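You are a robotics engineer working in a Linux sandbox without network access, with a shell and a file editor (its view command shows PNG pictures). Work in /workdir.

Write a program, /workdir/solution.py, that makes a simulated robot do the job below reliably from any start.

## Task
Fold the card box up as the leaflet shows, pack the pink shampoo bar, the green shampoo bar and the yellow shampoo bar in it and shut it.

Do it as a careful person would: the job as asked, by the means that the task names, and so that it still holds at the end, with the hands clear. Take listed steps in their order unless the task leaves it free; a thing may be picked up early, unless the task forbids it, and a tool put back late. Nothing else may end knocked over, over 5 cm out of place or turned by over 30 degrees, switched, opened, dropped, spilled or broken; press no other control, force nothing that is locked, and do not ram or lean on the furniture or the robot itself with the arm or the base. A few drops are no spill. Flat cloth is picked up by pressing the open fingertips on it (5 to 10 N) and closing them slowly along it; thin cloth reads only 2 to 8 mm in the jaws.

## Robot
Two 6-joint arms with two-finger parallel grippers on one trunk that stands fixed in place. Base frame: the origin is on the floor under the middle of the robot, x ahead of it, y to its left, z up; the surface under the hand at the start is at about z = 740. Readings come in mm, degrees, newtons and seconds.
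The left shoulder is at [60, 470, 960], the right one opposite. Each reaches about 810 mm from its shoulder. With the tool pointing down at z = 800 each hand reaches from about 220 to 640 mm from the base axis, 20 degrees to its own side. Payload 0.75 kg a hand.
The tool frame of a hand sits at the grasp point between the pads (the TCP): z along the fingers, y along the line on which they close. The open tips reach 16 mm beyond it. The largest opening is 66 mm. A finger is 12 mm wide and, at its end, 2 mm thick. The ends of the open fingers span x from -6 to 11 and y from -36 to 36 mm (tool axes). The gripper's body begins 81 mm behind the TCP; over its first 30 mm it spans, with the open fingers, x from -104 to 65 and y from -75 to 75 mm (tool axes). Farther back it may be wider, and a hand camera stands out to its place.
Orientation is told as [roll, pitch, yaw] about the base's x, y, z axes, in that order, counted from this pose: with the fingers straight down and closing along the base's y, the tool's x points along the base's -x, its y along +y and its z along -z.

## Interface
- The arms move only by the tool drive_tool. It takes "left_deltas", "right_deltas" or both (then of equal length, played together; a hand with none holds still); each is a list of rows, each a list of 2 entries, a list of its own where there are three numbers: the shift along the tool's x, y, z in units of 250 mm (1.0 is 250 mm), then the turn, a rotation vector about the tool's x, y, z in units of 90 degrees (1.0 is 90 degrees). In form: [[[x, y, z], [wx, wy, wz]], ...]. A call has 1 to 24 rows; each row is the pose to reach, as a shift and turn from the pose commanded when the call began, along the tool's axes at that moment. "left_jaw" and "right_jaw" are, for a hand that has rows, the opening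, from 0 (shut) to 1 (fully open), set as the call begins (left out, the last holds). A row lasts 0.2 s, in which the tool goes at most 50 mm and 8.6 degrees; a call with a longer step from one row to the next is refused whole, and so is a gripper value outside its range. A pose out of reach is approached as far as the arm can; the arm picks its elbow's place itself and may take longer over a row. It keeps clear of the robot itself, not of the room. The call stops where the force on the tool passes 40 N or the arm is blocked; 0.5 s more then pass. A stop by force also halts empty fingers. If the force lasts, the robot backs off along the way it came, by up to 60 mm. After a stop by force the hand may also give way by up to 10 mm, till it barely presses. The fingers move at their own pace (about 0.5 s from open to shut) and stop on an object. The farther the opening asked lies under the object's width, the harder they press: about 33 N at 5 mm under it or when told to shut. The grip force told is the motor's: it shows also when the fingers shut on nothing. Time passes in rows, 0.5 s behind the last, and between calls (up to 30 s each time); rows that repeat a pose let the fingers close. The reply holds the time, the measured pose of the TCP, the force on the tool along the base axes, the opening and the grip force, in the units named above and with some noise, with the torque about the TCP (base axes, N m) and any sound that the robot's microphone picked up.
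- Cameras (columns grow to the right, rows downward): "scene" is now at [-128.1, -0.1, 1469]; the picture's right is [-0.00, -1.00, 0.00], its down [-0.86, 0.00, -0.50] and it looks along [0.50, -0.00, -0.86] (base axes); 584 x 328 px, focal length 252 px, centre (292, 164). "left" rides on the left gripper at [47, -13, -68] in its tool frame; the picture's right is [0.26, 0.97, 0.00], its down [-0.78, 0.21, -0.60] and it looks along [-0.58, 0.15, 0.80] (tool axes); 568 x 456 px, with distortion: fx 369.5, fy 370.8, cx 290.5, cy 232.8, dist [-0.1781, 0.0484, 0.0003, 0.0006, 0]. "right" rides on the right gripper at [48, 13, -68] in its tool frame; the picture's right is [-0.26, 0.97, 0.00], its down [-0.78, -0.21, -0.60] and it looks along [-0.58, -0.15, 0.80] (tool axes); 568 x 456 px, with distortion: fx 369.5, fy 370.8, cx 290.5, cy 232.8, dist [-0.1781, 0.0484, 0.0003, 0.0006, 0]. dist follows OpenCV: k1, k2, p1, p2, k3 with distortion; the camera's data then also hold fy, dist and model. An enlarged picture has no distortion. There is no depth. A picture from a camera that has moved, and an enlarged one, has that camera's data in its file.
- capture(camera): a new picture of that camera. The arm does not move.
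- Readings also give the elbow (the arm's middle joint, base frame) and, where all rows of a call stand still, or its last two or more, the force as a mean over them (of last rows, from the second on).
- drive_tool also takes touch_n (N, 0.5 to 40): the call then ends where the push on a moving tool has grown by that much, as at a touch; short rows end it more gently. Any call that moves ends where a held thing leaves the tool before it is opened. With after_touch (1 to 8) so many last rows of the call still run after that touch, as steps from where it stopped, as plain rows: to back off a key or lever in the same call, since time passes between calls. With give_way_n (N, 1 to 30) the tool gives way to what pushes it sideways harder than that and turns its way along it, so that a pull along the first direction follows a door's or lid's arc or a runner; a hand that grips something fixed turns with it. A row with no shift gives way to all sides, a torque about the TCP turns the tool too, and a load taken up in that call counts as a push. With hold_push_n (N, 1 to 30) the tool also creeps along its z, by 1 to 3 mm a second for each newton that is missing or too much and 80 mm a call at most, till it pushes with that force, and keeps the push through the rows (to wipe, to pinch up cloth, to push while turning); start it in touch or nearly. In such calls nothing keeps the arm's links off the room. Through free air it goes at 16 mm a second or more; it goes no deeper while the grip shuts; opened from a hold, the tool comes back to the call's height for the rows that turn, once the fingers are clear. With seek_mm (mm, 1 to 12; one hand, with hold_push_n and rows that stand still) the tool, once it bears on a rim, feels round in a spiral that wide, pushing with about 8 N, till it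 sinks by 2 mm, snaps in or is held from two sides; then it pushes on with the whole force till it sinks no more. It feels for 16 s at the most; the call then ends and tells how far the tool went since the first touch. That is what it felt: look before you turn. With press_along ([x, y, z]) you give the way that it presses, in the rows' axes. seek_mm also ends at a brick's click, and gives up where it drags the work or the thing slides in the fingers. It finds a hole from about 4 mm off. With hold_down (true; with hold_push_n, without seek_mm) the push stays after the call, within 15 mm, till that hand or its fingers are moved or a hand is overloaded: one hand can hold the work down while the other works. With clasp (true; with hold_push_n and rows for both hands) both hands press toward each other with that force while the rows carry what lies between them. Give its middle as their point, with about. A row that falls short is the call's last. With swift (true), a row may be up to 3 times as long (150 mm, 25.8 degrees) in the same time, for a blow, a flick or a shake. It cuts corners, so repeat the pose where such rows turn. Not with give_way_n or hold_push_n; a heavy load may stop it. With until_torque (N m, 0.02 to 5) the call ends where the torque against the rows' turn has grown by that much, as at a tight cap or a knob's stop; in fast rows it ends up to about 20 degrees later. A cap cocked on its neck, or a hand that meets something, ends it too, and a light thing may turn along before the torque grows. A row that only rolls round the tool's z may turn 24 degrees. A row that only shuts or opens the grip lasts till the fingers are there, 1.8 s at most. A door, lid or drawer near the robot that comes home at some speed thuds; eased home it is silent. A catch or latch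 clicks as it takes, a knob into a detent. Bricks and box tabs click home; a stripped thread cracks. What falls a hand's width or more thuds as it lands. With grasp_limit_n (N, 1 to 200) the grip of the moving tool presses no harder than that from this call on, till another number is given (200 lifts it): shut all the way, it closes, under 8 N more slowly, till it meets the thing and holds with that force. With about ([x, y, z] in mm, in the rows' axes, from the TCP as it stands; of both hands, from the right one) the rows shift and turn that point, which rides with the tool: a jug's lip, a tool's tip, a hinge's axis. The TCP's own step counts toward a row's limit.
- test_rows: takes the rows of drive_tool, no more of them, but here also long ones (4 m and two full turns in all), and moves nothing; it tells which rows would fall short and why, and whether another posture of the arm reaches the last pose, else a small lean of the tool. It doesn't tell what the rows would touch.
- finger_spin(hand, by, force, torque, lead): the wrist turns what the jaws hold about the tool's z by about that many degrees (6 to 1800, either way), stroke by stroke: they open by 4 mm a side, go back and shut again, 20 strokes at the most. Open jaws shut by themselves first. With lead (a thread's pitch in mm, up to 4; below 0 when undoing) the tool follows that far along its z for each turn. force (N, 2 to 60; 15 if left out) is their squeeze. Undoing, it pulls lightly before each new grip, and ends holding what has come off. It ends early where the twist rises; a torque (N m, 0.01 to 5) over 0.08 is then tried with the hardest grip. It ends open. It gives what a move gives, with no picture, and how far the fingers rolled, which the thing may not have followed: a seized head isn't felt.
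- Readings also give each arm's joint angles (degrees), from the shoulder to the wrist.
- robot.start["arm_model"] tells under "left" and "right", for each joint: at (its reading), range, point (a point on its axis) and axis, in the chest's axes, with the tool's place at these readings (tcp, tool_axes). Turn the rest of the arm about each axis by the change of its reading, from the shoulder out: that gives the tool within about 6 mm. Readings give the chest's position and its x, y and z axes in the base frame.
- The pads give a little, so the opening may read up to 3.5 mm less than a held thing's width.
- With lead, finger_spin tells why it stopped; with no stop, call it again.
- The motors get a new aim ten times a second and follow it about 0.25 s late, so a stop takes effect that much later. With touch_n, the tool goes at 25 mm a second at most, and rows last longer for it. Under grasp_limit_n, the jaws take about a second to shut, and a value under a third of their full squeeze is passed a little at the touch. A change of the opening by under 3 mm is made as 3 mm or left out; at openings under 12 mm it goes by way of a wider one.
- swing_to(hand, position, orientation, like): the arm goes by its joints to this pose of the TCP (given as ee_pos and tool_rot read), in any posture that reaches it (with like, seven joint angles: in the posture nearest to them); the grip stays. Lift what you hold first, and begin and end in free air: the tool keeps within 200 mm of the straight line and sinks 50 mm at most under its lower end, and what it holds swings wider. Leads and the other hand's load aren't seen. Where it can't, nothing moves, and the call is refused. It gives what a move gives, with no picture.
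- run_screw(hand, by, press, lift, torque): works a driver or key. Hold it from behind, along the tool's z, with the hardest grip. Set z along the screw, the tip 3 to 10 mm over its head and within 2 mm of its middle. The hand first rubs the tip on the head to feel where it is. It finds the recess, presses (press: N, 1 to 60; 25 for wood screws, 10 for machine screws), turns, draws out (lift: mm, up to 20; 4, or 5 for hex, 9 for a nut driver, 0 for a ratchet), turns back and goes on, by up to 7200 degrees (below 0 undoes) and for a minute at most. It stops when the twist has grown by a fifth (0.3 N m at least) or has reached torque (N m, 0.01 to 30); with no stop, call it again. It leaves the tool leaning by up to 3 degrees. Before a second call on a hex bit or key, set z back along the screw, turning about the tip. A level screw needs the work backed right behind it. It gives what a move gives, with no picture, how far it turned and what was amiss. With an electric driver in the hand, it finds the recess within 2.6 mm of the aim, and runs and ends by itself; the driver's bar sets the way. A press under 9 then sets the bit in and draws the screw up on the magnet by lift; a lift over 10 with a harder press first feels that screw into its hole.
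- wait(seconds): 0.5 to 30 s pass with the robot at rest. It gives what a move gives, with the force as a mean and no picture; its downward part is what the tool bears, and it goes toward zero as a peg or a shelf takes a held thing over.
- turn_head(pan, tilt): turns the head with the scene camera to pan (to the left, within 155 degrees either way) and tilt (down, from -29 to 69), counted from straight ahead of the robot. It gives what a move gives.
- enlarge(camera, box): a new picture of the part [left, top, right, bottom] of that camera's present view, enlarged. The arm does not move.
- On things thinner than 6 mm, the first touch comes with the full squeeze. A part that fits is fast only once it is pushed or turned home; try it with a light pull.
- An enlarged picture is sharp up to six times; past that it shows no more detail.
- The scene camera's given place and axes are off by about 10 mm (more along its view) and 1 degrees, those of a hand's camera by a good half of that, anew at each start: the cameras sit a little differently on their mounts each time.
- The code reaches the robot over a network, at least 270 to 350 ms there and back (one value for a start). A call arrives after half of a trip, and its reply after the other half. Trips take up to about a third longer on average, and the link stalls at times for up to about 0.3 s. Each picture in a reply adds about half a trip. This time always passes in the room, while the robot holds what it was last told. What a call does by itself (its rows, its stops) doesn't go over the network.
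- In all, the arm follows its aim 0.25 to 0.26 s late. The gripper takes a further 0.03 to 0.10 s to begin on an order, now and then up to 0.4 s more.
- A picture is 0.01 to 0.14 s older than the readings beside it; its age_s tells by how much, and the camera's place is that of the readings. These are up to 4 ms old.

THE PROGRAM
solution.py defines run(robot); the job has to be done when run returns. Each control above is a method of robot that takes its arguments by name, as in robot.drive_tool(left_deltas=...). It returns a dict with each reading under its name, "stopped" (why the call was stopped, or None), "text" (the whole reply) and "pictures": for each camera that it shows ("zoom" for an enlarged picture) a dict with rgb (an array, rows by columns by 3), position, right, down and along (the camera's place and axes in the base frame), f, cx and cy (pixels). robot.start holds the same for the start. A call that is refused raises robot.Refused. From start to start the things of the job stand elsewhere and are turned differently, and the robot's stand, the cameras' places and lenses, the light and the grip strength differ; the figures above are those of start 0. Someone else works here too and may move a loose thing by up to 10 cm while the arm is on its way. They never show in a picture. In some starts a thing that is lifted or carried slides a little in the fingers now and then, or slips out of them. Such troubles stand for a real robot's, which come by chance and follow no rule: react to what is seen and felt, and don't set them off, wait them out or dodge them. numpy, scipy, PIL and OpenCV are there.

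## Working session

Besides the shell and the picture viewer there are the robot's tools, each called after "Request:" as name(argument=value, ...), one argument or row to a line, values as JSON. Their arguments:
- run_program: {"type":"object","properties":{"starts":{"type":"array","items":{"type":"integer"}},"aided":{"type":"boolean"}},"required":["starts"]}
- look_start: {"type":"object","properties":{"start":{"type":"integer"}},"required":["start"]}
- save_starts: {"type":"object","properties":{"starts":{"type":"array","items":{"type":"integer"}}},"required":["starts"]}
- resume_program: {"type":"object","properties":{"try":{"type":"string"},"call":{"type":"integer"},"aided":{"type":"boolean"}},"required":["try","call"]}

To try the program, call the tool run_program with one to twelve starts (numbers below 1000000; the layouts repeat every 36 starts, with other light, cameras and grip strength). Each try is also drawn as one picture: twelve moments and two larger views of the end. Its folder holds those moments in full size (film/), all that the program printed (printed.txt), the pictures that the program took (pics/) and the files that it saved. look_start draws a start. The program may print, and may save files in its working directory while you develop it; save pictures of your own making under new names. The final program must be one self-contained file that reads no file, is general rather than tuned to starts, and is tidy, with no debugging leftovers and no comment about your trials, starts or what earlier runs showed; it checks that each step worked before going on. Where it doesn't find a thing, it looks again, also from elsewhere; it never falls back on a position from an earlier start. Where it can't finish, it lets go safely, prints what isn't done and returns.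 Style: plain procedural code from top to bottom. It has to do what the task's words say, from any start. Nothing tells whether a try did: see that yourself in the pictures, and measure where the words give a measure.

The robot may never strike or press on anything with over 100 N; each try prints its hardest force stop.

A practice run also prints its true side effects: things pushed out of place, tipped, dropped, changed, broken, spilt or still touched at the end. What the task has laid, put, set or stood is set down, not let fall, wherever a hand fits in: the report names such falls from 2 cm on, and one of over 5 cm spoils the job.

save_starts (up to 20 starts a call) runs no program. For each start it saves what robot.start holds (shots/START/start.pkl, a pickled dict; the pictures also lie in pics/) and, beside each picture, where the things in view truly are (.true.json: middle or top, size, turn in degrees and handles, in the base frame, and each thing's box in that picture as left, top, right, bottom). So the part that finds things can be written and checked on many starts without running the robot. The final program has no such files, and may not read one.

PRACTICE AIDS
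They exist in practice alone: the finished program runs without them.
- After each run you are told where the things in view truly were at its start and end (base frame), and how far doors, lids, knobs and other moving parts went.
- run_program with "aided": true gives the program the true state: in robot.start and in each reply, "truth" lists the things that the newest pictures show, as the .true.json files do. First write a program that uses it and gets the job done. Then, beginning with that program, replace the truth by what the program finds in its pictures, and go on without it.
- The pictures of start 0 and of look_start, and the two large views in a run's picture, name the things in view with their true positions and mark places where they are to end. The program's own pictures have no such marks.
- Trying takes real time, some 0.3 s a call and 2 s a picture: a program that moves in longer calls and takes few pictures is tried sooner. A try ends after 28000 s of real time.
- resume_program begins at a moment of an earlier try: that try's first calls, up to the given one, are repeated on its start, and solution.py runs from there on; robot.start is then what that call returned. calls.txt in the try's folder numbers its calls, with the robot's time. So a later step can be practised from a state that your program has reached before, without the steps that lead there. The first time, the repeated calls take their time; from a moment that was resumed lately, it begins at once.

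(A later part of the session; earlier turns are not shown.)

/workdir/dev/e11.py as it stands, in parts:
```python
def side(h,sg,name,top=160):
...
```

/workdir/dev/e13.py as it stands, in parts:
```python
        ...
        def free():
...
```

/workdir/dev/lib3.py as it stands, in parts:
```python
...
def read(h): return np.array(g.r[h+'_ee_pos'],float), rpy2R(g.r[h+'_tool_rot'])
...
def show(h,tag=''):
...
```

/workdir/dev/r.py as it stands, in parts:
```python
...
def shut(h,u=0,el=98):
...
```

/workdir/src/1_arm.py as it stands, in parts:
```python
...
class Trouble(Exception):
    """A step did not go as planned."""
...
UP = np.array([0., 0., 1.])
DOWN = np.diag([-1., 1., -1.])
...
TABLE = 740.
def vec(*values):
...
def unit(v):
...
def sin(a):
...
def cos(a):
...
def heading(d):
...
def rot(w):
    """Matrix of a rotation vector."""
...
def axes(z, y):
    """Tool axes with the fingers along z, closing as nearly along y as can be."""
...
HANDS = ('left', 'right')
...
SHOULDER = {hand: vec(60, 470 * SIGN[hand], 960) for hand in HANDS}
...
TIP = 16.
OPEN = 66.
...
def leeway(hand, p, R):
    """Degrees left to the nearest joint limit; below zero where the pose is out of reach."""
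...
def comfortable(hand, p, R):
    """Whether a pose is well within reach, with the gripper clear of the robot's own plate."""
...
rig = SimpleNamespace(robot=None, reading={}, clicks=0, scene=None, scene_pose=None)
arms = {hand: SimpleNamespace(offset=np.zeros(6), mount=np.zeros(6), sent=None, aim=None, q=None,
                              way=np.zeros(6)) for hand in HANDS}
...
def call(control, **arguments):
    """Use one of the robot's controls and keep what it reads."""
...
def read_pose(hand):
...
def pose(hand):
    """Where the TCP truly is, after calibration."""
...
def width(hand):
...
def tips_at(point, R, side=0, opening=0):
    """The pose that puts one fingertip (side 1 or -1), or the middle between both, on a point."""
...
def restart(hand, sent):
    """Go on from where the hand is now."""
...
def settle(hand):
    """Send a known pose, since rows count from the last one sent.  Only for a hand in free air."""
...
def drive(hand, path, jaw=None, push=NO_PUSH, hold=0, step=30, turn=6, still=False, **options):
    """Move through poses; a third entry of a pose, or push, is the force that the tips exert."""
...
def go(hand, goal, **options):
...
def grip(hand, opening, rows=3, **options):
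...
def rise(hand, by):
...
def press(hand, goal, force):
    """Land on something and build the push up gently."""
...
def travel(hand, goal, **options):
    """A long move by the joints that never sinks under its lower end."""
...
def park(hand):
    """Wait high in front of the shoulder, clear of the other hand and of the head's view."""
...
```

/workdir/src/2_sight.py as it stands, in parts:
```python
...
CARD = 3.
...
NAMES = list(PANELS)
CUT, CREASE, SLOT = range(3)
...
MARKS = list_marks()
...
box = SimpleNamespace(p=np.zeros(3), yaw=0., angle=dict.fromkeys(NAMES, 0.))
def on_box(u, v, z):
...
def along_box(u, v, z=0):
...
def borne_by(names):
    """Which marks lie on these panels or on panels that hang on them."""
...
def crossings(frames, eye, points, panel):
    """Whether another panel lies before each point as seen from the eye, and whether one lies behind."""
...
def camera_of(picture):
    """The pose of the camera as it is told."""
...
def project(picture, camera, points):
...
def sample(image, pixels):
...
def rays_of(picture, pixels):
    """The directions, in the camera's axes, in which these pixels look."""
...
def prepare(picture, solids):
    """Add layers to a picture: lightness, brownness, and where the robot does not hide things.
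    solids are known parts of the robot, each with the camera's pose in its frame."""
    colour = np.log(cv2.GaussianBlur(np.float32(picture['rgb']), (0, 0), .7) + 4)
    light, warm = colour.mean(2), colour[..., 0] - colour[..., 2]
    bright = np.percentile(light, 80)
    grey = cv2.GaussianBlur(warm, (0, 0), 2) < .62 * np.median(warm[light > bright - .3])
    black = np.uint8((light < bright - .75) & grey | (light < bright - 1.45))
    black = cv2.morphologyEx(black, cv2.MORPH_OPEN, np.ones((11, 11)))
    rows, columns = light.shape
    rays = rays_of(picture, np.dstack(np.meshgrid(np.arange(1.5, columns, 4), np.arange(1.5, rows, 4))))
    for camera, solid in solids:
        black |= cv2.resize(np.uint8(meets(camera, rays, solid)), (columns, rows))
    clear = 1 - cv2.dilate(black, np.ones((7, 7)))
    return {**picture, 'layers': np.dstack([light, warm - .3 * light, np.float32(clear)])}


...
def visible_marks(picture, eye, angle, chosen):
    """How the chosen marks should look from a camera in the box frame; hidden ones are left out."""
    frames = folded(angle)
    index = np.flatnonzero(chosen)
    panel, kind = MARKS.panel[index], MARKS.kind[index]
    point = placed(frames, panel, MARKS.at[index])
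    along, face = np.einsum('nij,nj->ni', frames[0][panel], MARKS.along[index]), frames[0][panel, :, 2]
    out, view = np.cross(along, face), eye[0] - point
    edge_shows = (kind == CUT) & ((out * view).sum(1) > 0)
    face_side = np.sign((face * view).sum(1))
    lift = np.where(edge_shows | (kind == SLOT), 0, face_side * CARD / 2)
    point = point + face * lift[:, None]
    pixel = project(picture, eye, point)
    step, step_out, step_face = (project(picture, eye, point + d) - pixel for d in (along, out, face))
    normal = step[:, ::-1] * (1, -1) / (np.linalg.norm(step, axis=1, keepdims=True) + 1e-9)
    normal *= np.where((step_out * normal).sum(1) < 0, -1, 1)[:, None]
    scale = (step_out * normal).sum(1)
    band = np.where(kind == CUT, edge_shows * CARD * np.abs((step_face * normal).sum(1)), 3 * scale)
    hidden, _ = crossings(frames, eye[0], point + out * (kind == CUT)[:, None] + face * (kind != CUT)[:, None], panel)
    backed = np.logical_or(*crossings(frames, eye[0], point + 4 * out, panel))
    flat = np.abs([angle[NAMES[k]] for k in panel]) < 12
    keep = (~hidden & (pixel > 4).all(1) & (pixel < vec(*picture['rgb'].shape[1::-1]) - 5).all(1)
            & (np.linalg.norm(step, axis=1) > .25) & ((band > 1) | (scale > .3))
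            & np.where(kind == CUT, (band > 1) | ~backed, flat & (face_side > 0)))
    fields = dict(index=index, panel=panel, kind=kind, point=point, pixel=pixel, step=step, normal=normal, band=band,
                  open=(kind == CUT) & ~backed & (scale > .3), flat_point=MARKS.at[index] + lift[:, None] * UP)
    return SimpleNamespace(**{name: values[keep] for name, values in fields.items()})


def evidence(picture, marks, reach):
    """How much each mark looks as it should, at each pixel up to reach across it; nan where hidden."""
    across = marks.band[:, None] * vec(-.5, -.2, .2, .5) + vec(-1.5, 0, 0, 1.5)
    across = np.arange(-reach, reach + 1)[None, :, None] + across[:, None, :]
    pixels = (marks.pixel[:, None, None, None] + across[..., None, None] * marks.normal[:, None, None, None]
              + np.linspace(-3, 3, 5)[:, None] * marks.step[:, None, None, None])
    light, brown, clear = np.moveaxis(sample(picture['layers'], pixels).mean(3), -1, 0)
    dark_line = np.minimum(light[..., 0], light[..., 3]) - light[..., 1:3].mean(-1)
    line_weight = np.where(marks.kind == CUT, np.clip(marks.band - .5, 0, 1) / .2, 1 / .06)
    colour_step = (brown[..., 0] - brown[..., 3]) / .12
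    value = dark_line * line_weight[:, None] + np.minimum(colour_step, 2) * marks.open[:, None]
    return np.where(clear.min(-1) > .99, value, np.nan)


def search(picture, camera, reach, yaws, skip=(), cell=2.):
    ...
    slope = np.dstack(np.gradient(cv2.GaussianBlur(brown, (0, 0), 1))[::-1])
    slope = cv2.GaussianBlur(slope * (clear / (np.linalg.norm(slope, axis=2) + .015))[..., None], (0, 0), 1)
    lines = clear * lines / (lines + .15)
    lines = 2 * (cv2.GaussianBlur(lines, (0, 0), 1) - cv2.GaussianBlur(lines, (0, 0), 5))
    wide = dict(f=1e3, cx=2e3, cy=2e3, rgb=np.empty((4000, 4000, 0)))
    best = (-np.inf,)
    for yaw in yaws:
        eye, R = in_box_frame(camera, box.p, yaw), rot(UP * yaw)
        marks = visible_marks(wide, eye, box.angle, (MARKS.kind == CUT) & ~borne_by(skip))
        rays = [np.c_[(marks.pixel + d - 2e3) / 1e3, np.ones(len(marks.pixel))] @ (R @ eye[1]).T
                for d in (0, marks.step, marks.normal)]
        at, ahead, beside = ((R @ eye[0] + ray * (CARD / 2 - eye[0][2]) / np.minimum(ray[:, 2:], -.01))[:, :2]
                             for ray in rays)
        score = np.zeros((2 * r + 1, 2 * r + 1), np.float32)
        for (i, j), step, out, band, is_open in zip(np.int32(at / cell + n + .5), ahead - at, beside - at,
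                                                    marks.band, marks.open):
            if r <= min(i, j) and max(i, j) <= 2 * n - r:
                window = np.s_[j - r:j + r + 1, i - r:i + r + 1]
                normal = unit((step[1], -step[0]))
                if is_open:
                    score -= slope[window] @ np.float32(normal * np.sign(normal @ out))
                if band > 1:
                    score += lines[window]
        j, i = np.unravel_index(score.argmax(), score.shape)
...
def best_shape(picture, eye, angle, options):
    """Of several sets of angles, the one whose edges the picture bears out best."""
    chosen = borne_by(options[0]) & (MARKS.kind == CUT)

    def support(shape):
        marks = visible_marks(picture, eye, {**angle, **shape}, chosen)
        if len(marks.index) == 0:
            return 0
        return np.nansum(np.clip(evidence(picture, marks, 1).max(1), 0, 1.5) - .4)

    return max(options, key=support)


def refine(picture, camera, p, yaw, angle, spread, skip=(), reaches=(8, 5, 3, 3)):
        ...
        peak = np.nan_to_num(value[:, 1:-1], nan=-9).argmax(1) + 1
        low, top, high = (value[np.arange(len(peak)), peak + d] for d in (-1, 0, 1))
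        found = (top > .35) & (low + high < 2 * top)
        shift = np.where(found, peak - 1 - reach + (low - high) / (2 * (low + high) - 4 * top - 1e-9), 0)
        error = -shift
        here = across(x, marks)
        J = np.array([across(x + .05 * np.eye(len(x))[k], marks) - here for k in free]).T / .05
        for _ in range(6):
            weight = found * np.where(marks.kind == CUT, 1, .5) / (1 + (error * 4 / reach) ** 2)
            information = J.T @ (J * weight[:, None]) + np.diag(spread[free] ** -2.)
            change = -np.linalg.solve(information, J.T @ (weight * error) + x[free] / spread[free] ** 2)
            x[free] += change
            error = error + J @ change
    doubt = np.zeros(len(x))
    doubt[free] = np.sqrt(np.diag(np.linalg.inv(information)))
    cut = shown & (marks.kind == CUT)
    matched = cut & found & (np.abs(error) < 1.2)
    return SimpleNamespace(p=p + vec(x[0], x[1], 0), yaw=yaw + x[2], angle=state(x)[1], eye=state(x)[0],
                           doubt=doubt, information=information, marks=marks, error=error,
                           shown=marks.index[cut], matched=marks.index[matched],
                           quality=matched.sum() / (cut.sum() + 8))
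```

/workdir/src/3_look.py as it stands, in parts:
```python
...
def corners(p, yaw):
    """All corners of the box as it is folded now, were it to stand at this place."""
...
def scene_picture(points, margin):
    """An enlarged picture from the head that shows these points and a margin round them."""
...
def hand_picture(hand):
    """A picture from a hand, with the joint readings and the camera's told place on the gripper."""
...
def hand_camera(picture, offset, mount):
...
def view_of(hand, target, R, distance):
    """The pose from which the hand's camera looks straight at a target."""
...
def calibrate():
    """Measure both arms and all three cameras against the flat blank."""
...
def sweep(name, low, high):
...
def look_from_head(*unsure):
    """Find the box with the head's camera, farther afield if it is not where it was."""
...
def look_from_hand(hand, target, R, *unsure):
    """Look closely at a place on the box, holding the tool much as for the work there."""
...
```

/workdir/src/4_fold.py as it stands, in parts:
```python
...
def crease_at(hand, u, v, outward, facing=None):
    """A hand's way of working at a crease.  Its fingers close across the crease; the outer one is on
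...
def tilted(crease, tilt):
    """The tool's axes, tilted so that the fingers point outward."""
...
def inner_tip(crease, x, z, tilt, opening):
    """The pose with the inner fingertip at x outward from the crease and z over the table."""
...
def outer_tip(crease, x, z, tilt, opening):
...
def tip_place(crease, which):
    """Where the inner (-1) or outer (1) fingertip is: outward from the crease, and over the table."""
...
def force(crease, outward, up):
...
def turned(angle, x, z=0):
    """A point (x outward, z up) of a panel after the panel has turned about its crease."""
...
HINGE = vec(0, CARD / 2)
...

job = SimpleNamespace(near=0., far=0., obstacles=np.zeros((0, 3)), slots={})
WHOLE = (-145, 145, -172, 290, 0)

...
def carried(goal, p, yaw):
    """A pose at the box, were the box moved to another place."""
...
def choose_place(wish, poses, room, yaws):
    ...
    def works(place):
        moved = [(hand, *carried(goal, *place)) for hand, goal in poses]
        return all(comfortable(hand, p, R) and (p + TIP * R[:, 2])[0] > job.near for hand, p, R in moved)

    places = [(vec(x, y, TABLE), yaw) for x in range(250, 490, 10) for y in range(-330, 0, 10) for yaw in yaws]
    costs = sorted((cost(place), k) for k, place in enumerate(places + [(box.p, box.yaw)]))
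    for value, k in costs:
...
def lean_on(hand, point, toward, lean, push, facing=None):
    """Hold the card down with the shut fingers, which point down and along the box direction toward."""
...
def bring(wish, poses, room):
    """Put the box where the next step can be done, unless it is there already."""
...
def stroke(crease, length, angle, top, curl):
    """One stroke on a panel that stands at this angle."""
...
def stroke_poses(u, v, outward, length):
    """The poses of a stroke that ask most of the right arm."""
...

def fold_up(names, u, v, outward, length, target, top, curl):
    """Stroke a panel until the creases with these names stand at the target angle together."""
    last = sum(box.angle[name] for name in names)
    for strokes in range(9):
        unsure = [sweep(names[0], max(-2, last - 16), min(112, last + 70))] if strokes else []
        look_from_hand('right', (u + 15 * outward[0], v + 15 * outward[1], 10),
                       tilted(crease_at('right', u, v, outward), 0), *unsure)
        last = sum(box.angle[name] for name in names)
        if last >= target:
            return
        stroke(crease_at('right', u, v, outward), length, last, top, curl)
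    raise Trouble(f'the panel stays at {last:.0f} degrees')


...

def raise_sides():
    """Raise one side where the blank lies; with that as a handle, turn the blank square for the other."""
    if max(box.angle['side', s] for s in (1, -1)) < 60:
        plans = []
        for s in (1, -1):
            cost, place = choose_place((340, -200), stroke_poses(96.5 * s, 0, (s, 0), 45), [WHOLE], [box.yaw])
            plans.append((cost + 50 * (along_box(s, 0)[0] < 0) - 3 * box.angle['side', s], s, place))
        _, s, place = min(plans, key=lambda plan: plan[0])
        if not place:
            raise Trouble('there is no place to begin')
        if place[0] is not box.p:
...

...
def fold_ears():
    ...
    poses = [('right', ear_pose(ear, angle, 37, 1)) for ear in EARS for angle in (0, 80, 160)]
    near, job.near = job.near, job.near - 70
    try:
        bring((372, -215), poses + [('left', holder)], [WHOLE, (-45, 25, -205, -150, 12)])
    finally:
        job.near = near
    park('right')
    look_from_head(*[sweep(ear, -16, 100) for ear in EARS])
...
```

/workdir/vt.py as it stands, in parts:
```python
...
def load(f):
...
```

View /workdir/m.png

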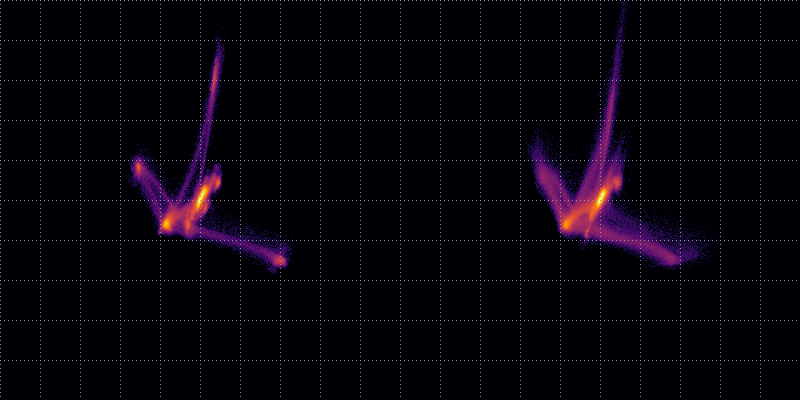

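```bash
cd /workdir && python3 - <<'E'
s=open('src/2_sight.py').read()
a=s.index("    edge_shows = (kind == CUT)"); b=s.index("def evidence")
s=s[:a]+'''    bend = np.abs([angle[NAMES[k]] for k in panel])
    rounded = (kind == CREASE) & (bend > 25)
    aside = np.cross(along, view)
    aside *= (np.sign((aside * out).sum(1)) / np.linalg.norm(aside, axis=1))[:, None]
    out = np.where(rounded[:, None], aside, out)
    edge_shows = (kind == CUT) & ((out * view).sum(1) > 0)
    face_side = np.sign((face * view).sum(1))
    lift = np.where(edge_shows | rounded | (kind == SLOT), 0, face_side * CARD / 2)
    point = point + face * lift[:, None] + out * rounded[:, None] * CARD / 2
    pixel = project(picture, eye, point)
    step, step_out, step_face = (project(picture, eye, point + d) - pixel for d in (along, out, face))
    normal = step[:, ::-1] * (1, -1) / (np.linalg.norm(step, axis=1, keepdims=True) + 1e-9)
    normal *= np.where((step_out * normal).sum(1) < 0, -1, 1)[:, None]
    scale = (step_out * normal).sum(1)
    edge = (kind == CUT) | rounded
    band = np.where(edge, edge_shows * CARD * np.abs((step_face * normal).sum(1)), 3 * scale)
    hidden, _ = crossings(frames, eye[0], point + np.where(edge[:, None], out, face), panel)
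    outlined = edge & (scale > .3) & ~np.logical_or(*crossings(frames, eye[0], point + 4 * out, panel))
    keep = (~hidden & (pixel > 4).all(1) & (pixel < vec(*picture['rgb'].shape[1::-1]) - 5).all(1)
            & (np.linalg.norm(step, axis=1) > .25)
            & np.where(edge, (band > 1) | outlined, (band > 1) & (bend < 12) & (face_side > 0)))
    fields = dict(index=index, panel=panel, edge=edge, point=point, pixel=pixel, step=step, normal=normal, band=band,
                  open=outlined, flat_point=MARKS.at[index] + lift[:, None] * UP)
    return SimpleNamespace(**{name: values[keep] for name, values in fields.items()})


'''+s[b:]
s=s.replace("np.where(marks.kind == CUT, np.clip","np.where(marks.edge, np.clip").replace("np.where(marks.kind == CUT, 1, .5)","np.where(marks.edge, 1, .5)").replace("cut = shown & (marks.kind == CUT)","cut = shown & marks.edge")
s=s.replace("marks = visible_marks(wide, eye, box.angle, (MARKS.kind == CUT) & ~borne_by(skip))","marks = visible_marks(wide, eye, box.angle, ~borne_by(skip))")
s=s.replace("marks.band, marks.open):","marks.band * marks.edge, marks.open):")
s=s.replace("chosen = borne_by(options[0]) & (MARKS.kind == CUT)","chosen = borne_by(options[0])")
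s=s.replace("return np.nansum(np.clip(evidence(picture, marks, 1).max(1), 0, 1.5) - .4)","return np.nansum((np.clip(evidence(picture, marks, 1).max(1), 0, 1.5) - .4) * marks.edge)")
s=s.replace("return {**picture, 'layers': np.dstack([light, warm - .3 * light, np.float32(clear)])}","""hue = -np.diff(colour, axis=2)
    hue -= np.median(hue[light > np.percentile(light, 65)], axis=0)
    return {**picture, 'layers': np.dstack([light, warm - .3 * light, np.float32(clear)]), 'hue': hue}""")
s=s.replace("""lightness, brownness, and where the robot does not hide things.
    solids are""","""lightness, brownness, where the robot does not hide things, and hue
    relative to the table.  solids are""")
open('src/2_sight.py','w').write(s)
s=open('src/4_fold.py').read()
s=s.replace("""        moved = [(hand, *carried(goal, *place)) for hand, goal in poses]
        return all(comfortable(hand, p, R) and (p + TIP * R[:, 2])[0] > job.near for hand, p, R in moved)
""","""        moved = [(hand, *carried(goal, *place)) for hand, goal in poses]
        tips = [p + TIP * R[:, 2] for _, p, R in moved]
        return (all(tip[0] > job.near or tip[2] > TABLE + 15 for tip in tips)
                and all(comfortable(*goal) for goal in moved))
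""")
s=s.replace("""    near, job.near = job.near, job.near - 70
    try:
        bring((372, -215), poses + [('left', holder)], [WHOLE, (-45, 25, -205, -150, 12)])
    finally:
        job.near = near
""","""    bring((372, -215), poses + [('left', holder)], [WHOLE, (-45, 25, -205, -150, 12)])
""")
a=s.index("def fold_up"); b=s.index("def raise_sides")
s=s[:a]+'''def fold_up(name, u, v, outward, length, target, top, curl):
    """Stroke a panel until it stands at the target angle."""
    unsure = sweep(name, -2, 104)
    for _ in range(9):
        look_from_hand('right', (u + 15 * outward[0], v + 15 * outward[1], 10),
                       tilted(crease_at('right', u, v, outward), 0), unsure)
        angle = box.angle[name]
        if angle >= target:
            return
        stroke(crease_at('right', u, v, outward), length, angle, top, curl)
        unsure = sweep(name, max(-2, angle - 16), min(112, angle + 70))
    raise Trouble(f'the panel stays at {angle:.0f} degrees')


def raise_side(s):
    fold_up(('side', s), 96.5 * s, 0, (s, 0), 45, 85.5, 42, 5)


'''+s[b:]
open('src/4_fold.py','w').write(s)
E
cat > src/5_front.py <<'E'


# ---------------------------------------------------------------- the front wall and its roll-over

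def hook_angle():
    return box.angle['top'] + box.angle['inner']


def hook_shapes(low, high):
    """The ways in which the two close creases at the top of the front wall may share a bend."""
    return [dict(top=bend * share, inner=bend * (1 - share))
            for bend in np.arange(low, high + 1., 3) for share in (.2, .9)]


def scoop(crease, angle, radius, tilt, opening, push):
    """The outer fingertip under a panel at this angle, pushing it on."""
    return (*outer_tip(crease, *HINGE + turned(angle, radius, -CARD / 2), tilt, opening),
            force(crease, *turned(angle, 0, push)))


def bend_hook():
    """Bend the inner wall up against the front wall, so that it will fold inward later."""
    def left_crease():
        return crease_at('left', 25, -118, (0, -1), (1, 0))

    poses = [('left', outer_tip(left_crease(), x, z, -42, 26)) for x, z in ((60, 4), (-10, 45))]
    bring((372, -215), stroke_poses(0, -120, (0, -1), 45) + poses, [WHOLE, (-30, 70, -190, -150, 0),
                                                                   (-50, 100, -240, -150, 12)])
    for _ in range(5):
        look_from_hand('right', (0, -130, 5), tilted(crease_at('right', 0, -120, (0, -1)), 0), hook_shapes(0, 90))
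        if hook_angle() > 9:
            break
        stroke(crease_at('right', 0, -120, (0, -1)), 45, 0, 30, 0)
    else:
        raise Trouble('the inner wall does not lift')
    if hook_angle() < 55:
        lean_on('right', (-15, -94), (0, -1), 38, 15)
        look_from_hand('left', (25, -150, 10), tilted(left_crease(), -42))
        crease = left_crease()
        travel('left', outer_tip(crease, 60, 70, -42, 26), jaw=26, grasp_limit_n=200)
        drive('left', [outer_tip(crease, x, 4, -42, 26) for x in (60, 36)])
        drive('left', [scoop(crease, angle, 36, -42, 26, 6) for angle in np.linspace(12, 128, 13)], hold=16)
        drive('left', [outer_tip(crease, x, z, -42, 26) for x, z in ((-10, 45), (20, 55), (60, 70))])
        park('left')
        rise('right', 70)
        park('right')
        look_from_head(hook_shapes(0, 100))
    if hook_angle() < 55:
        raise Trouble('the inner wall does not stay bent')


def hook_pinch(crease, wall, hook, radius=24):
    """The pose that pinches the bent inner wall, which points this way, with the front wall at an angle."""
    return inner_tip(crease, *HINGE + turned(wall, 45.1) + turned(hook, radius), hook - 90, 0)


def stand_front_wall(crease):
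    """Get a fingertip under the front wall and push it upright.  Returns the push that this takes."""
    wall, hook = box.angle['front'], hook_angle()
    if wall < 11:
        travel('left', hook_pinch(crease, wall, wall + hook, 85), jaw=34, grasp_limit_n=200)
        go('left', hook_pinch(crease, wall, wall + hook))
        grip('left', 0, 4)
        drive('left', [hook_pinch(crease, a, hook + 30 * a / 45) for a in np.linspace(0, 45, 8)[1:]],
              push=4 * UP, hold=15)
        go('left', hook_pinch(crease, 20, hook + 15))
        grip('left', OPEN)
        wall = 13
    else:
        travel('left', outer_tip(crease, 62, 90, -20, OPEN), jaw=OPEN, grasp_limit_n=200)
    x, z = np.maximum(HINGE + turned(wall - 12, 36), 5)
    drive('left', [outer_tip(crease, 62, z + 20, -20, OPEN), outer_tip(crease, 54, z, -38, OPEN),
                   outer_tip(crease, x, z, -38, OPEN)])
    drive('left', [scoop(crease, a, 33, -38, OPEN, 6) for a in np.linspace(wall + 5, 90, 10)], hold=1)
    push = 6
    for _ in range(3):
        short = tip_place(crease, 1)[0] - CARD / 2
        if short < 1:
            break
        push = min(14, push + max(1.5, .8 * short))
        go('left', outer_tip(crease, 1.5, 34.5, -38, OPEN), push=force(crease, -push, 0), still=True, hold=1)
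    return push


def roll_over(crease, push):
    """With the outer tip against the upright wall, fold the inner wall down with the inner tip and
    squeeze the two together, rocking the hand until the tabs are in their slots."""
    go('left', outer_tip(crease, 1.5, 34, -50, OPEN), push=force(crease, -push, 0))
    go('left', outer_tip(crease, 1.5, 34, -50, 48), push=force(crease, -push, 0), jaw=48, hold=1)
    for bend, z, inward, down in ((80, 32, .8 * push, 2), (95, 31, .6 * push, 4), (110, 29, 3, 7)):
        flat = 6.8 * (bend > 90)
        gap = vec(1.5, z) - (-flat, 46.6) - turned(90 + bend, 37 - flat, -CARD / 2)
        opening = np.hypot(*gap)
        go('left', outer_tip(crease, 1.5, z, heading(gap), opening), push=force(crease, -inward, -down),
           jaw=opening, hold=1, turn=4)
    go('left', outer_tip(crease, 1.5, 26, -2, opening), push=force(crease, -2, -12), hold=1, turn=4)
    closing = ((24, 0, 35), (21, 2, 31), (18, 3, 27), (16, 4, 23), (14, 5, 20))
    drive('left', [outer_tip(crease, 1.5, *step) for step in closing], jaw=0, grasp_limit_n=7, push=-12 * UP, hold=4)
    z = tip_place(crease, 1)[1]
    go('left', outer_tip(crease, 1.5, z, 5, 18), jaw=0, grasp_limit_n=200, push=-6 * UP, hold=3)
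    for _ in range(4):
        opening = max(10, width('left') - 5)
        go('left', outer_tip(crease, 1.5, z, -9, opening), turn=3, hold=1)
        go('left', outer_tip(crease, 1.5, z, 6, opening), turn=3, hold=1, push=-4 * UP)
        if width('left') < 11:
            break
    for x, opening in ((6, 22), (15, 50)):
        go('left', outer_tip(crease, x, 18, 6, opening), jaw=opening, hold=1)
    go('left', outer_tip(crease, 15, 80, -10, 50))


def look_at_front():
    loose = [dict(front=wall, top=top, inner=inner) for wall in range(0, 85, 4)
             for top, inner in ((65, 3), (80, 10), (85, 35), (85, 65))]
    look_from_head(loose + [dict(front=89, top=85, inner=95)])
    return box.angle['front'] > 83 and hook_angle() > 165


def roll_front():
    """The right hand holds the base while the left one stands the front wall up and rolls it over."""
    def left_crease():
        return crease_at('left', 15, -71.5, (0, -1), (1, 0))

    park('right')
    if look_at_front():
        return
    poses = [('left', outer_tip(left_crease(), *step)) for step in ((1.5, 14, 6, 12), (54, 5, -38, OPEN))]
    poses.append(('right', inner_tip(crease_at('right', -15, 40, (0, -1)), 0, CARD, 30, 0)))
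    bring((350, -95), poses, [(-102, 102, -128, 290, 0), (-102, 102, -140, 0, 12), (-15, 45, -138, 0, 0),
                              (-20, 50, -182, 0, 12)])
    look_from_hand('right', (-15, 0, 10), tilted(crease_at('right', -15, 40, (0, -1)), 30))
    lean_on('right', (-15, 40), (0, -1), 30, 16)
    look_from_hand('left', (15, -100, 20), tilted(left_crease(), -20))
    crease = left_crease()
    roll_over(crease, stand_front_wall(crease))
    park('left')
    rise('right', 90)
    park('right')
    if not look_at_front():
        raise Trouble('the tabs are not in their slots')


# ---------------------------------------------------------------- wings, flap and back wall

def fold_lid_edges():
    """With the lid still flat on the table, fold its wings square and start the flap."""
    for s in (-1, 1):
        if box.angle['wing', s] < 87:
            bring((385, -130), stroke_poses(92.3 * s, 196, (s, 0), 35.7), [BUILT])
            fold_up(('wing', s), 92.3 * s, 196, (s, 0), 35.7, 87, 36, 4)
    bring((385, -130), stroke_poses(0, 249.6, (0, 1), 36.7), [BUILT])
    fold_up('flap', 0, 249.6, (0, 1), 36.7, 37, 30, 0)


def front_crease():
    return crease_at('left', 0, -68, (0, -1), (1, 0))


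def lid_crease():
    return crease_at('right', 0, 71.5, (0, 1))


def pin_front():
    """Hold the box down by the top of its front wall, with the left hand leaning out of the lid's way."""
    look_from_hand('left', (0, -50, 30), tilted(front_crease(), -40))
    crease = front_crease()
    travel('left', outer_tip(crease, 0, 110, -46, 9), jaw=9, grasp_limit_n=200)
    aim = 0
    for _ in range(3):
        go('left', outer_tip(crease, aim, 55, -46, 9))
        press('left', outer_tip(crease, aim, 48, -46, 9), 12)
        x, z = tip_place(crease, 1)
        if abs(x) < 2 and z > 42:
            break
        aim -= np.clip(x, -5, 5)
    crease.origin = crease.origin + crease.out * aim
    return crease


def unpin_front(crease):
    drive('left', [outer_tip(crease, 8, 56, -40, 0), outer_tip(crease, 80, 95, -40, 0)])


def flap_pinch(crease, back, flap, radius=22):
    """The pose that pinches the flap, which points this way, with back wall and lid raised together."""
    return inner_tip(crease, *HINGE + turned(back, 178) + turned(flap, radius), flap - 90, 0)


def behind_lid(crease, back, lid, push=2, radius=108, opening=OPEN, tilt=-42):
    """The outer fingertip on the outside of the lid, pushing it shut."""
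    at = HINGE + turned(back, 45.1) + turned(back + lid, radius, -CARD / 2)
    return (*outer_tip(crease, *at, tilt, opening), force(crease, *turned(back + lid, 0, push)))


def look_at_lid():
    look_from_head([dict(back=back, lid=lid) for back in range(0, 72, 3) for lid in (0, 6, 12)],
                   sweep('lid', -4, 30), sweep('flap', 20, 100))


def raise_back_wall():
    """Bend the flap, lift the lid by it and push the back wall upright.  It springs half way back,
    which leaves the box open for packing."""
    poses = [('right', flap_pinch(lid_crease(), 0, 40)), ('right', behind_lid(lid_crease(), 90, 80, 0, 80, 0, -46)[:2]),
             ('right', flap_pinch(lid_crease(), 70, 130)), ('left', outer_tip(front_crease(), 0, 48, -29, 9))]
    poses += [('left', bar_pose(u, lean)) for u, lean in zip(SLOTS, (14, 26, 32))]
    if box.angle['back'] < 15:
        bring((max(330, job.near + 70), -60), poses, [BUILT, (-40, 40, -100, 0, 12)])
    look_from_hand('right', (0, 235, 10), tilted(lid_crease(), -30))
    crease, flap = lid_crease(), box.angle['flap']
    pin = pin_front()
    travel('right', flap_pinch(crease, 0, flap, 80), jaw=34, grasp_limit_n=200)
    go('right', flap_pinch(crease, 0, flap))
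    grip('right', 0, 4)
    if width('right') < 1:
        raise Trouble('the flap was missed')
    drive('right', [flap_pinch(crease, 0, a) for a in np.linspace(flap, 104, 8)[1:]], hold=8)
    drive('right', [flap_pinch(crease, 0, 80)] + [flap_pinch(crease, a, 60 + a) for a in np.linspace(0, 70, 9)], hold=10)
    drive('right', [flap_pinch(crease, 55, 112), flap_pinch(crease, 36, 93)])
    grip('right', OPEN)
    drive('right', [outer_tip(crease, *step, OPEN) for step in ((205, 150, -10), (195, 90, -42), (165, 60, -42))]
          + [behind_lid(crease, 28, 0, 0)])
    drive('right', [behind_lid(crease, a, 10) for a in range(30, 91, 10)] + [behind_lid(crease, 90, 15)], hold=10)
    drive('right', [behind_lid(crease, a, 5) for a in range(80, 29, -10)] + [outer_tip(crease, 200, 90, -42, OPEN)])
    go('right', outer_tip(crease, 230, 190, -20, OPEN))
    unpin_front(pin)
    for hand in HANDS:
        park(hand)
    look_at_lid()
    if box.angle['back'] < 30:
        raise Trouble('the back wall did not rise')
E
cat > src/6_pack.py <<'E'


# ---------------------------------------------------------------- the shampoo bars

COLOURS = ('pink', 'green', 'yellow')
HUES = {'pink': (.4, -.3), 'green': (-.31, .17), 'yellow': (.08, .62),
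        'board': (-.17, -.12), 'label': (-.06, -.15), 'table': (0, 0), 'card': (.09, .1)}
BAR = np.array([(x, y, z) for x, y in [(25, 23), (23, 25), (-23, 25), (-25, 23), (-25, -23), (-23, -25),
                                      (23, -25), (25, -23)] for z in (1, 21)], float)
SLOTS = (56, 0, -56)


def hue_mask(picture, *names):
    distances = [np.linalg.norm(picture['hue'] - hue, axis=2) for hue in HUES.values()]
    nearest = np.isin(np.argmin(distances, axis=0), [list(HUES).index(name) for name in names])
    return np.uint8(nearest & (picture['layers'][..., 2] > 0))


def on_level(picture, camera, pixels, z):
    """The points at height z that these pixels show."""
    rays = rays_of(picture, pixels) @ camera[1].T
    return camera[0] + rays * (z - camera[0][2]) / np.minimum(rays[..., 2:], -.01)


def in_box(p):
    u, v, _ = (p - box.p) @ rot(UP * box.yaw)
    return abs(u) < 92 and abs(v) < 68


def floor_under(p):
    board = np.linalg.norm(job.obstacles[:, :2] - p[:2], axis=1) < 10
    return TABLE + (CARD if in_box(p) else 8 * board.any())


def find_bar(picture, camera, colour):
    """The foot and turn of a bar, from a block fitted to the outline of its colour; or None."""
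    mask = cv2.morphologyEx(hue_mask(picture, colour), cv2.MORPH_OPEN, np.ones((3, 3)))
    pixels = np.argwhere(mask)[:, ::-1].astype(float)
    if len(pixels) < 60:
        return None
    points = on_level(picture, camera, pixels, TABLE + 22)
    cells = np.int32((points[:, :2] + (0, 800)) / 4).clip(0, 399)
    plan = np.zeros((400, 400), np.uint8)
    plan[cells[:, 0], cells[:, 1]] = 1
    count, groups = cv2.connectedComponents(cv2.dilate(plan, np.ones((7, 7))))
    ways = np.array([(cos(a), sin(a)) for a in range(0, 360, 10)]).T
    best = None
    for k in range(1, count):
        own = groups[cells[:, 0], cells[:, 1]] == k
        size = np.ptp(points[own, :2], axis=0)
        if size.min() < 35 or size.max() > 110 or not 150 < points[own, 0].mean() < 760:
            continue
        middle = points[own].mean(0)
        z, extent = floor_under(middle), (pixels[own] @ ways).max(0) + .5
        scale = np.linalg.norm(middle - camera[0]) / picture['f']

        def misfit(x):
            block = project(picture, camera, (x[0], x[1], z) + BAR @ rot(UP * x[2]).T)
            return ((block @ ways).max(0) - extent) * scale

        for yaw in (0, 30, 60):
            fit = least_squares(misfit, (*middle[:2], yaw), loss='soft_l1', diff_step=1e-4)
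            error = np.abs(fit.fun).mean()
            if error < 4.5 and (best is None or error < best.error):
                best = SimpleNamespace(p=vec(*fit.x[:2], z), yaw=fit.x[2], error=error)
    return best


def table_picture():
    return scene_picture(np.array([(440, -200, TABLE), (440, 330, TABLE)]), 230)


def survey():
    """Find the bars and their board, and note how far the table is known to be free."""
    picture = table_picture()
    bars = [find_bar(picture, rig.scene_pose, colour) for colour in COLOURS]
    bars = [bar for bar in bars if bar]
    if not bars:
        raise Trouble('no shampoo bar is in sight')
    y, x = np.mgrid[-200:201:4, -200:201:4]
    points = np.dstack([x, y, 0 * x]) + (*np.mean([bar.p[:2] for bar in bars], axis=0), TABLE + 8)
    mask = sample(hue_mask(picture, 'board', 'label', *COLOURS), project(picture, rig.scene_pose, points))[..., 0]
    mask = cv2.morphologyEx(cv2.morphologyEx(mask, cv2.MORPH_CLOSE, np.ones((3, 3))), cv2.MORPH_OPEN, np.ones((5, 5)))
    _, groups = cv2.connectedComponents(mask)
    under = [groups.flat[np.linalg.norm(points - bar.p, axis=2).argmin()] for bar in bars]
    board = points[np.isin(groups, under) & (mask > 0) & (np.hypot(x, y) < 185)]
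    tops = [bar.p + BAR[1::2] @ rot(UP * bar.yaw).T + 8 * UP for bar in bars]
    job.obstacles = np.vstack([board[::3], *tops])


def grasp_axes(toward, lean):
    """The tool's axes, leaning about the line on which it closes, with the camera on the low side."""
    return axes(toward * sin(lean) - UP * cos(lean), np.cross(UP, toward))


def bar_pose(u, lean, height=0):
    return tips_at(on_box(u, 0, CARD + 7 + height), grasp_axes(along_box(-1, 0), lean))


def plan_grasp(bar, u):
    """The least lean at which the left hand reaches both a bar and its place, and the grasp."""
    ways = []
    for lean, k in itertools.product(range(0, 34 if u < 30 else 22, 4), range(4)):
        toward = rot(UP * (bar.yaw + 90 * k)) @ (1, 0, 0)
        grasp = tips_at(bar.p + 7 * UP, grasp_axes(toward, lean))
        room = min(4, leeway('left', *grasp), leeway('left', *bar_pose(u, lean)))
        if not in_box(bar.p) or abs(toward @ along_box(1, 0)) > .7:
            ways.append((20 * room - lean + 10 * toward @ unit(bar.p - SHOULDER['left']), lean, grasp))
    return max(ways, key=lambda way: way[0])[1:]


def locate_bar(colour):
    """Find a bar from the head, looking again with the head turned if need be."""
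    for hand in HANDS:
        park(hand)
    bar = find_bar(table_picture(), rig.scene_pose, colour)
    for target in (on_box(0, 0, 0), vec(350, 150, TABLE), vec(480, 200, TABLE), vec(380, 350, TABLE)):
        if bar:
            break
        bar = bar_from_hand(colour, target, DOWN, 300)
    if not bar:
        raise Trouble(f'the {colour} bar is not in sight')
    return bar


def bar_from_hand(colour, target, R, distance):
    travel('left', view_of('left', target, R, distance), jaw=OPEN, hold=1)
    picture = hand_picture('left')
    return find_bar(picture, hand_camera(picture, arms['left'].offset, arms['left'].mount), colour)


def move_bar(colour, bar, u):
    """Carry a bar low over the table, lift it over the wall and set it down in the box."""
    bar = bar_from_hand(colour, bar.p, plan_grasp(bar, u)[1][1], 230)
    if not bar:
        return
    lean, (p, R) = plan_grasp(bar, u)
    travel('left', (p + 70 * UP, R), jaw=OPEN, grasp_limit_n=15)
    go('left', (p, R), hold=1)
    grip('left', 0, 6)
    try:
        if 44 < width('left') < 54:
            job.holding = (p, R)
            over, R_over = bar_pose(u, lean, 54)
            if in_box(bar.p):
                go('left', (p + 30 * UP, R))
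            else:
                go('left', (p + 32 * UP, R))
                before = over + along_box(0, -125)
                if (p - before) @ along_box(0, -1) > 0:
                    travel('left', (vec(*before[:2], p[2] + 32), R_over))
                go('left', (vec(*arms['left'].aim[0][:2], over[2]), arms['left'].aim[1]))
                travel('left', (over, R_over))
            if width('left') > 40:
                go('left', bar_pose(u, lean, 28), hold=1)
                go('left', bar_pose(u, lean), push=-2 * UP, step=12, hold=1)
            job.holding = None
    finally:
        pass
    grip('left', 60)
    rise('left', 100)


def pack_bars():
    """Pack the bars in a row, each the farther from the robot the farther it lay."""
    if not job.slots:
        far = sorted(COLOURS, key=lambda colour: np.linalg.norm(locate_bar(colour).p - SHOULDER['left']))
        job.slots = dict(zip(far, SLOTS))
    for colour in COLOURS:
        u = job.slots[colour]
        for _ in range(5):
            bar = locate_bar(colour)
            look_from_head()
            offset = (bar.p - on_box(u, 0, 0)) @ rot(UP * box.yaw)
            if abs(offset[0]) < 9 and abs(offset[1]) < 25:
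                break
            look_from_hand('left', (u, 0, 20), grasp_axes(along_box(-1, 0), 20))
            move_bar(colour, bar, u)
        else:
            raise Trouble(f'the {colour} bar is not in the box')
E
cat > src/7_run.py <<'E'


# ---------------------------------------------------------------- shutting the lid

def lid_angle(crease):
    """The lid's angle, from the place of the fingertip that bears on it."""
    return heading(tip_place(crease, 1) - (0, 46.6)) % 360 - 90


def is_shut():
    ajar = [dict(back=back, lid=lid) for back in range(30, 90, 6) for lid in range(0, 85, 6)]
    look_from_head(ajar + [dict(back=88, lid=lid, flap=85) for lid in range(86, 100, 2)])
    return box.angle['back'] > 82 and box.angle['back'] + box.angle['lid'] > 175


def shut_lid():
    """The right hand brings the lid over.  The left one holds the front wall and, with its upper
    finger, turns the flap in behind it."""
    look_from_head()
    pin, crease, back = pin_front(), lid_crease(), box.angle['back']
    travel('right', outer_tip(crease, 230, 190, -20, OPEN), jaw=OPEN, grasp_limit_n=200)
    drive('right', [outer_tip(crease, 200, 90, -42, OPEN), behind_lid(crease, back - 10, 0, 0)])
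    drive('right', [behind_lid(crease, a, 10) for a in np.linspace(back - 5, 90, 6)]
          + [behind_lid(crease, 90, lid, 2, radius) for lid, radius in ((20, 102), (30, 94), (40, 86))], hold=1)
    drive('right', [behind_lid(crease, 90, 40, 2, 84, opening, -46) for opening in (44, 22, 0)], jaw=0, hold=1)
    drive('right', [behind_lid(crease, 90, lid, 2, 80, 0, -46) for lid in (50, 57, 63)], hold=1)
    holding = force(pin, -5, -12)
    drive('left', [outer_tip(pin, 0, 48, -tilt, 9) for tilt in (40, 34, 29)], push=holding)
    for lid, push in ((68, 3), (74, 4), (78, 5)):
        go('right', behind_lid(crease, 90, lid, push, 80, 0, -46))
    stalled = lid_angle(crease)
    for opening, tilt in ((13, 34), (17, 38), (22, 41)):
        go('left', outer_tip(pin, 0, 48, -tilt, opening), jaw=opening, push=holding, hold=1)
        if lid_angle(crease) > max(78, stalled + 3):
            break
    go('left', outer_tip(pin, 0, 48, -40, 0), jaw=0, push=-8 * UP)
    unpin_front(pin)
    park('left')
    drive('right', [behind_lid(crease, 90, 84, 5, 80, 0, -46), behind_lid(crease, 90, 90, 6, 80, 0, -46)], hold=15)
    for by in (10, 30, 80):
        rise('right', by)
    park('right')
    call('wait', seconds=5)
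    if not is_shut():
        raise Trouble('the lid does not stay shut')


# ---------------------------------------------------------------- the job

def get_ready():
    for hand in HANDS:
        settle(hand)
        park(hand)
    calibrate()
    x = corners(box.p, box.yaw)[:, 0]
    job.near, job.far = x.min(), max(512, x.max() + 12)
    survey()


def let_go():
    """Open both hands and draw them back."""
    for hand in HANDS:
        for _ in range(3):
            try:
                p, R = pose(hand)
                if p[2] < TABLE + 220:
                    go(hand, (p, R), jaw=min(OPEN, width(hand) + 14), hold=2)
                    drive(hand, [(p - 35 * R[:, 2], R), (p - 35 * R[:, 2] + 50 * UP, R)])
                settle(hand)
                park(hand)
                break
            except Trouble:
                restart(hand, read_pose(hand))


STEPS = [('find the box and the bars', get_ready), ('raise the sides', raise_sides), ('fold the ears in', fold_ears),
         ('bend the inner wall', bend_hook), ('roll the front wall over', roll_front),
         ('fold the wings and the flap', fold_lid_edges), ('raise the back wall', raise_back_wall),
         ('pack the bars', pack_bars), ('shut the lid', shut_lid)]


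def run(robot):
    warnings.filterwarnings('ignore', 'Gimbal lock')
    rig.robot, rig.reading = robot, dict(robot.start)
    for k, (what, step) in enumerate(STEPS):
        for _ in range(3):
            try:
                step()
                break
            except Trouble as trouble:
                print(f'Trying to {what}: {trouble}.')
                let_go()
        else:
            print('Not done: ' + ', '.join(what for what, _ in STEPS[k:]) + '.')
            return
    print('The box is folded, packed and shut.')
E
sed -i 's/^WHOLE = (-145, 145, -172, 290, 0)/WHOLE, BUILT = (-145, 145, -172, 290, 0), (-104, 104, -80, 290, 0)/; s/slots={})/slots={}, holding=None)/' src/4_fold.py
cat > t11.py <<'E'
from vt import *
for s in range(36):
    p=load(f'shots/{s}/pics/000_left.png'); T=json.load(open(f'shots/{s}/pics/000_left.true.json'))['things']; B=[t for t in T if t['name']=='shampoo bar']
    rig.reading=pickle.load(open(f'shots/{s}/start.pkl','rb')); call=lambda *a,**k:{'pictures':{'left':p}}; q=hand_picture('left'); o=[]
    job.obstacles=np.array([t['centre'] for t in B]); floor_under=lambda p:748
    for c in COLOURS:
        b=find_bar(q,camera_of(p),c)
        if b: t=min(B,key=lambda t:np.linalg.norm(b.p-t['centre'])); o.append('%s %2.0f %3.0f %.1f'%(c[0],np.linalg.norm((b.p-t['centre'])[:2]),(b.yaw-t['yaw']+45)%90-45,b.error))
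    print('%2d'%s,len(B),' | '.join(o).ljust(48),end='' if s%3<2 else '\n')
E
python3 t11.py
```

```text
Traceback (most recent call last):
  File "src", line 169, in call
AttributeError: 'NoneType' object has no attribute 'capture'

During handling of the above exception, another exception occurred:

Traceback (most recent call last):
  File "/workdir/t11.py", line 4, in <module>
    rig.reading=pickle.load(open(f'shots/{s}/start.pkl','rb')); call=lambda *a,**k:{'pictures':{'left':p}}; q=hand_picture('left'); o=[]
                                                                                                              ~~~~~~~~~~~~^^^^^^^^
  File "src", line 669, in hand_picture
  File "src", line 170, in call
AttributeError: 'NoneType' object has no attribute 'Refused'
```

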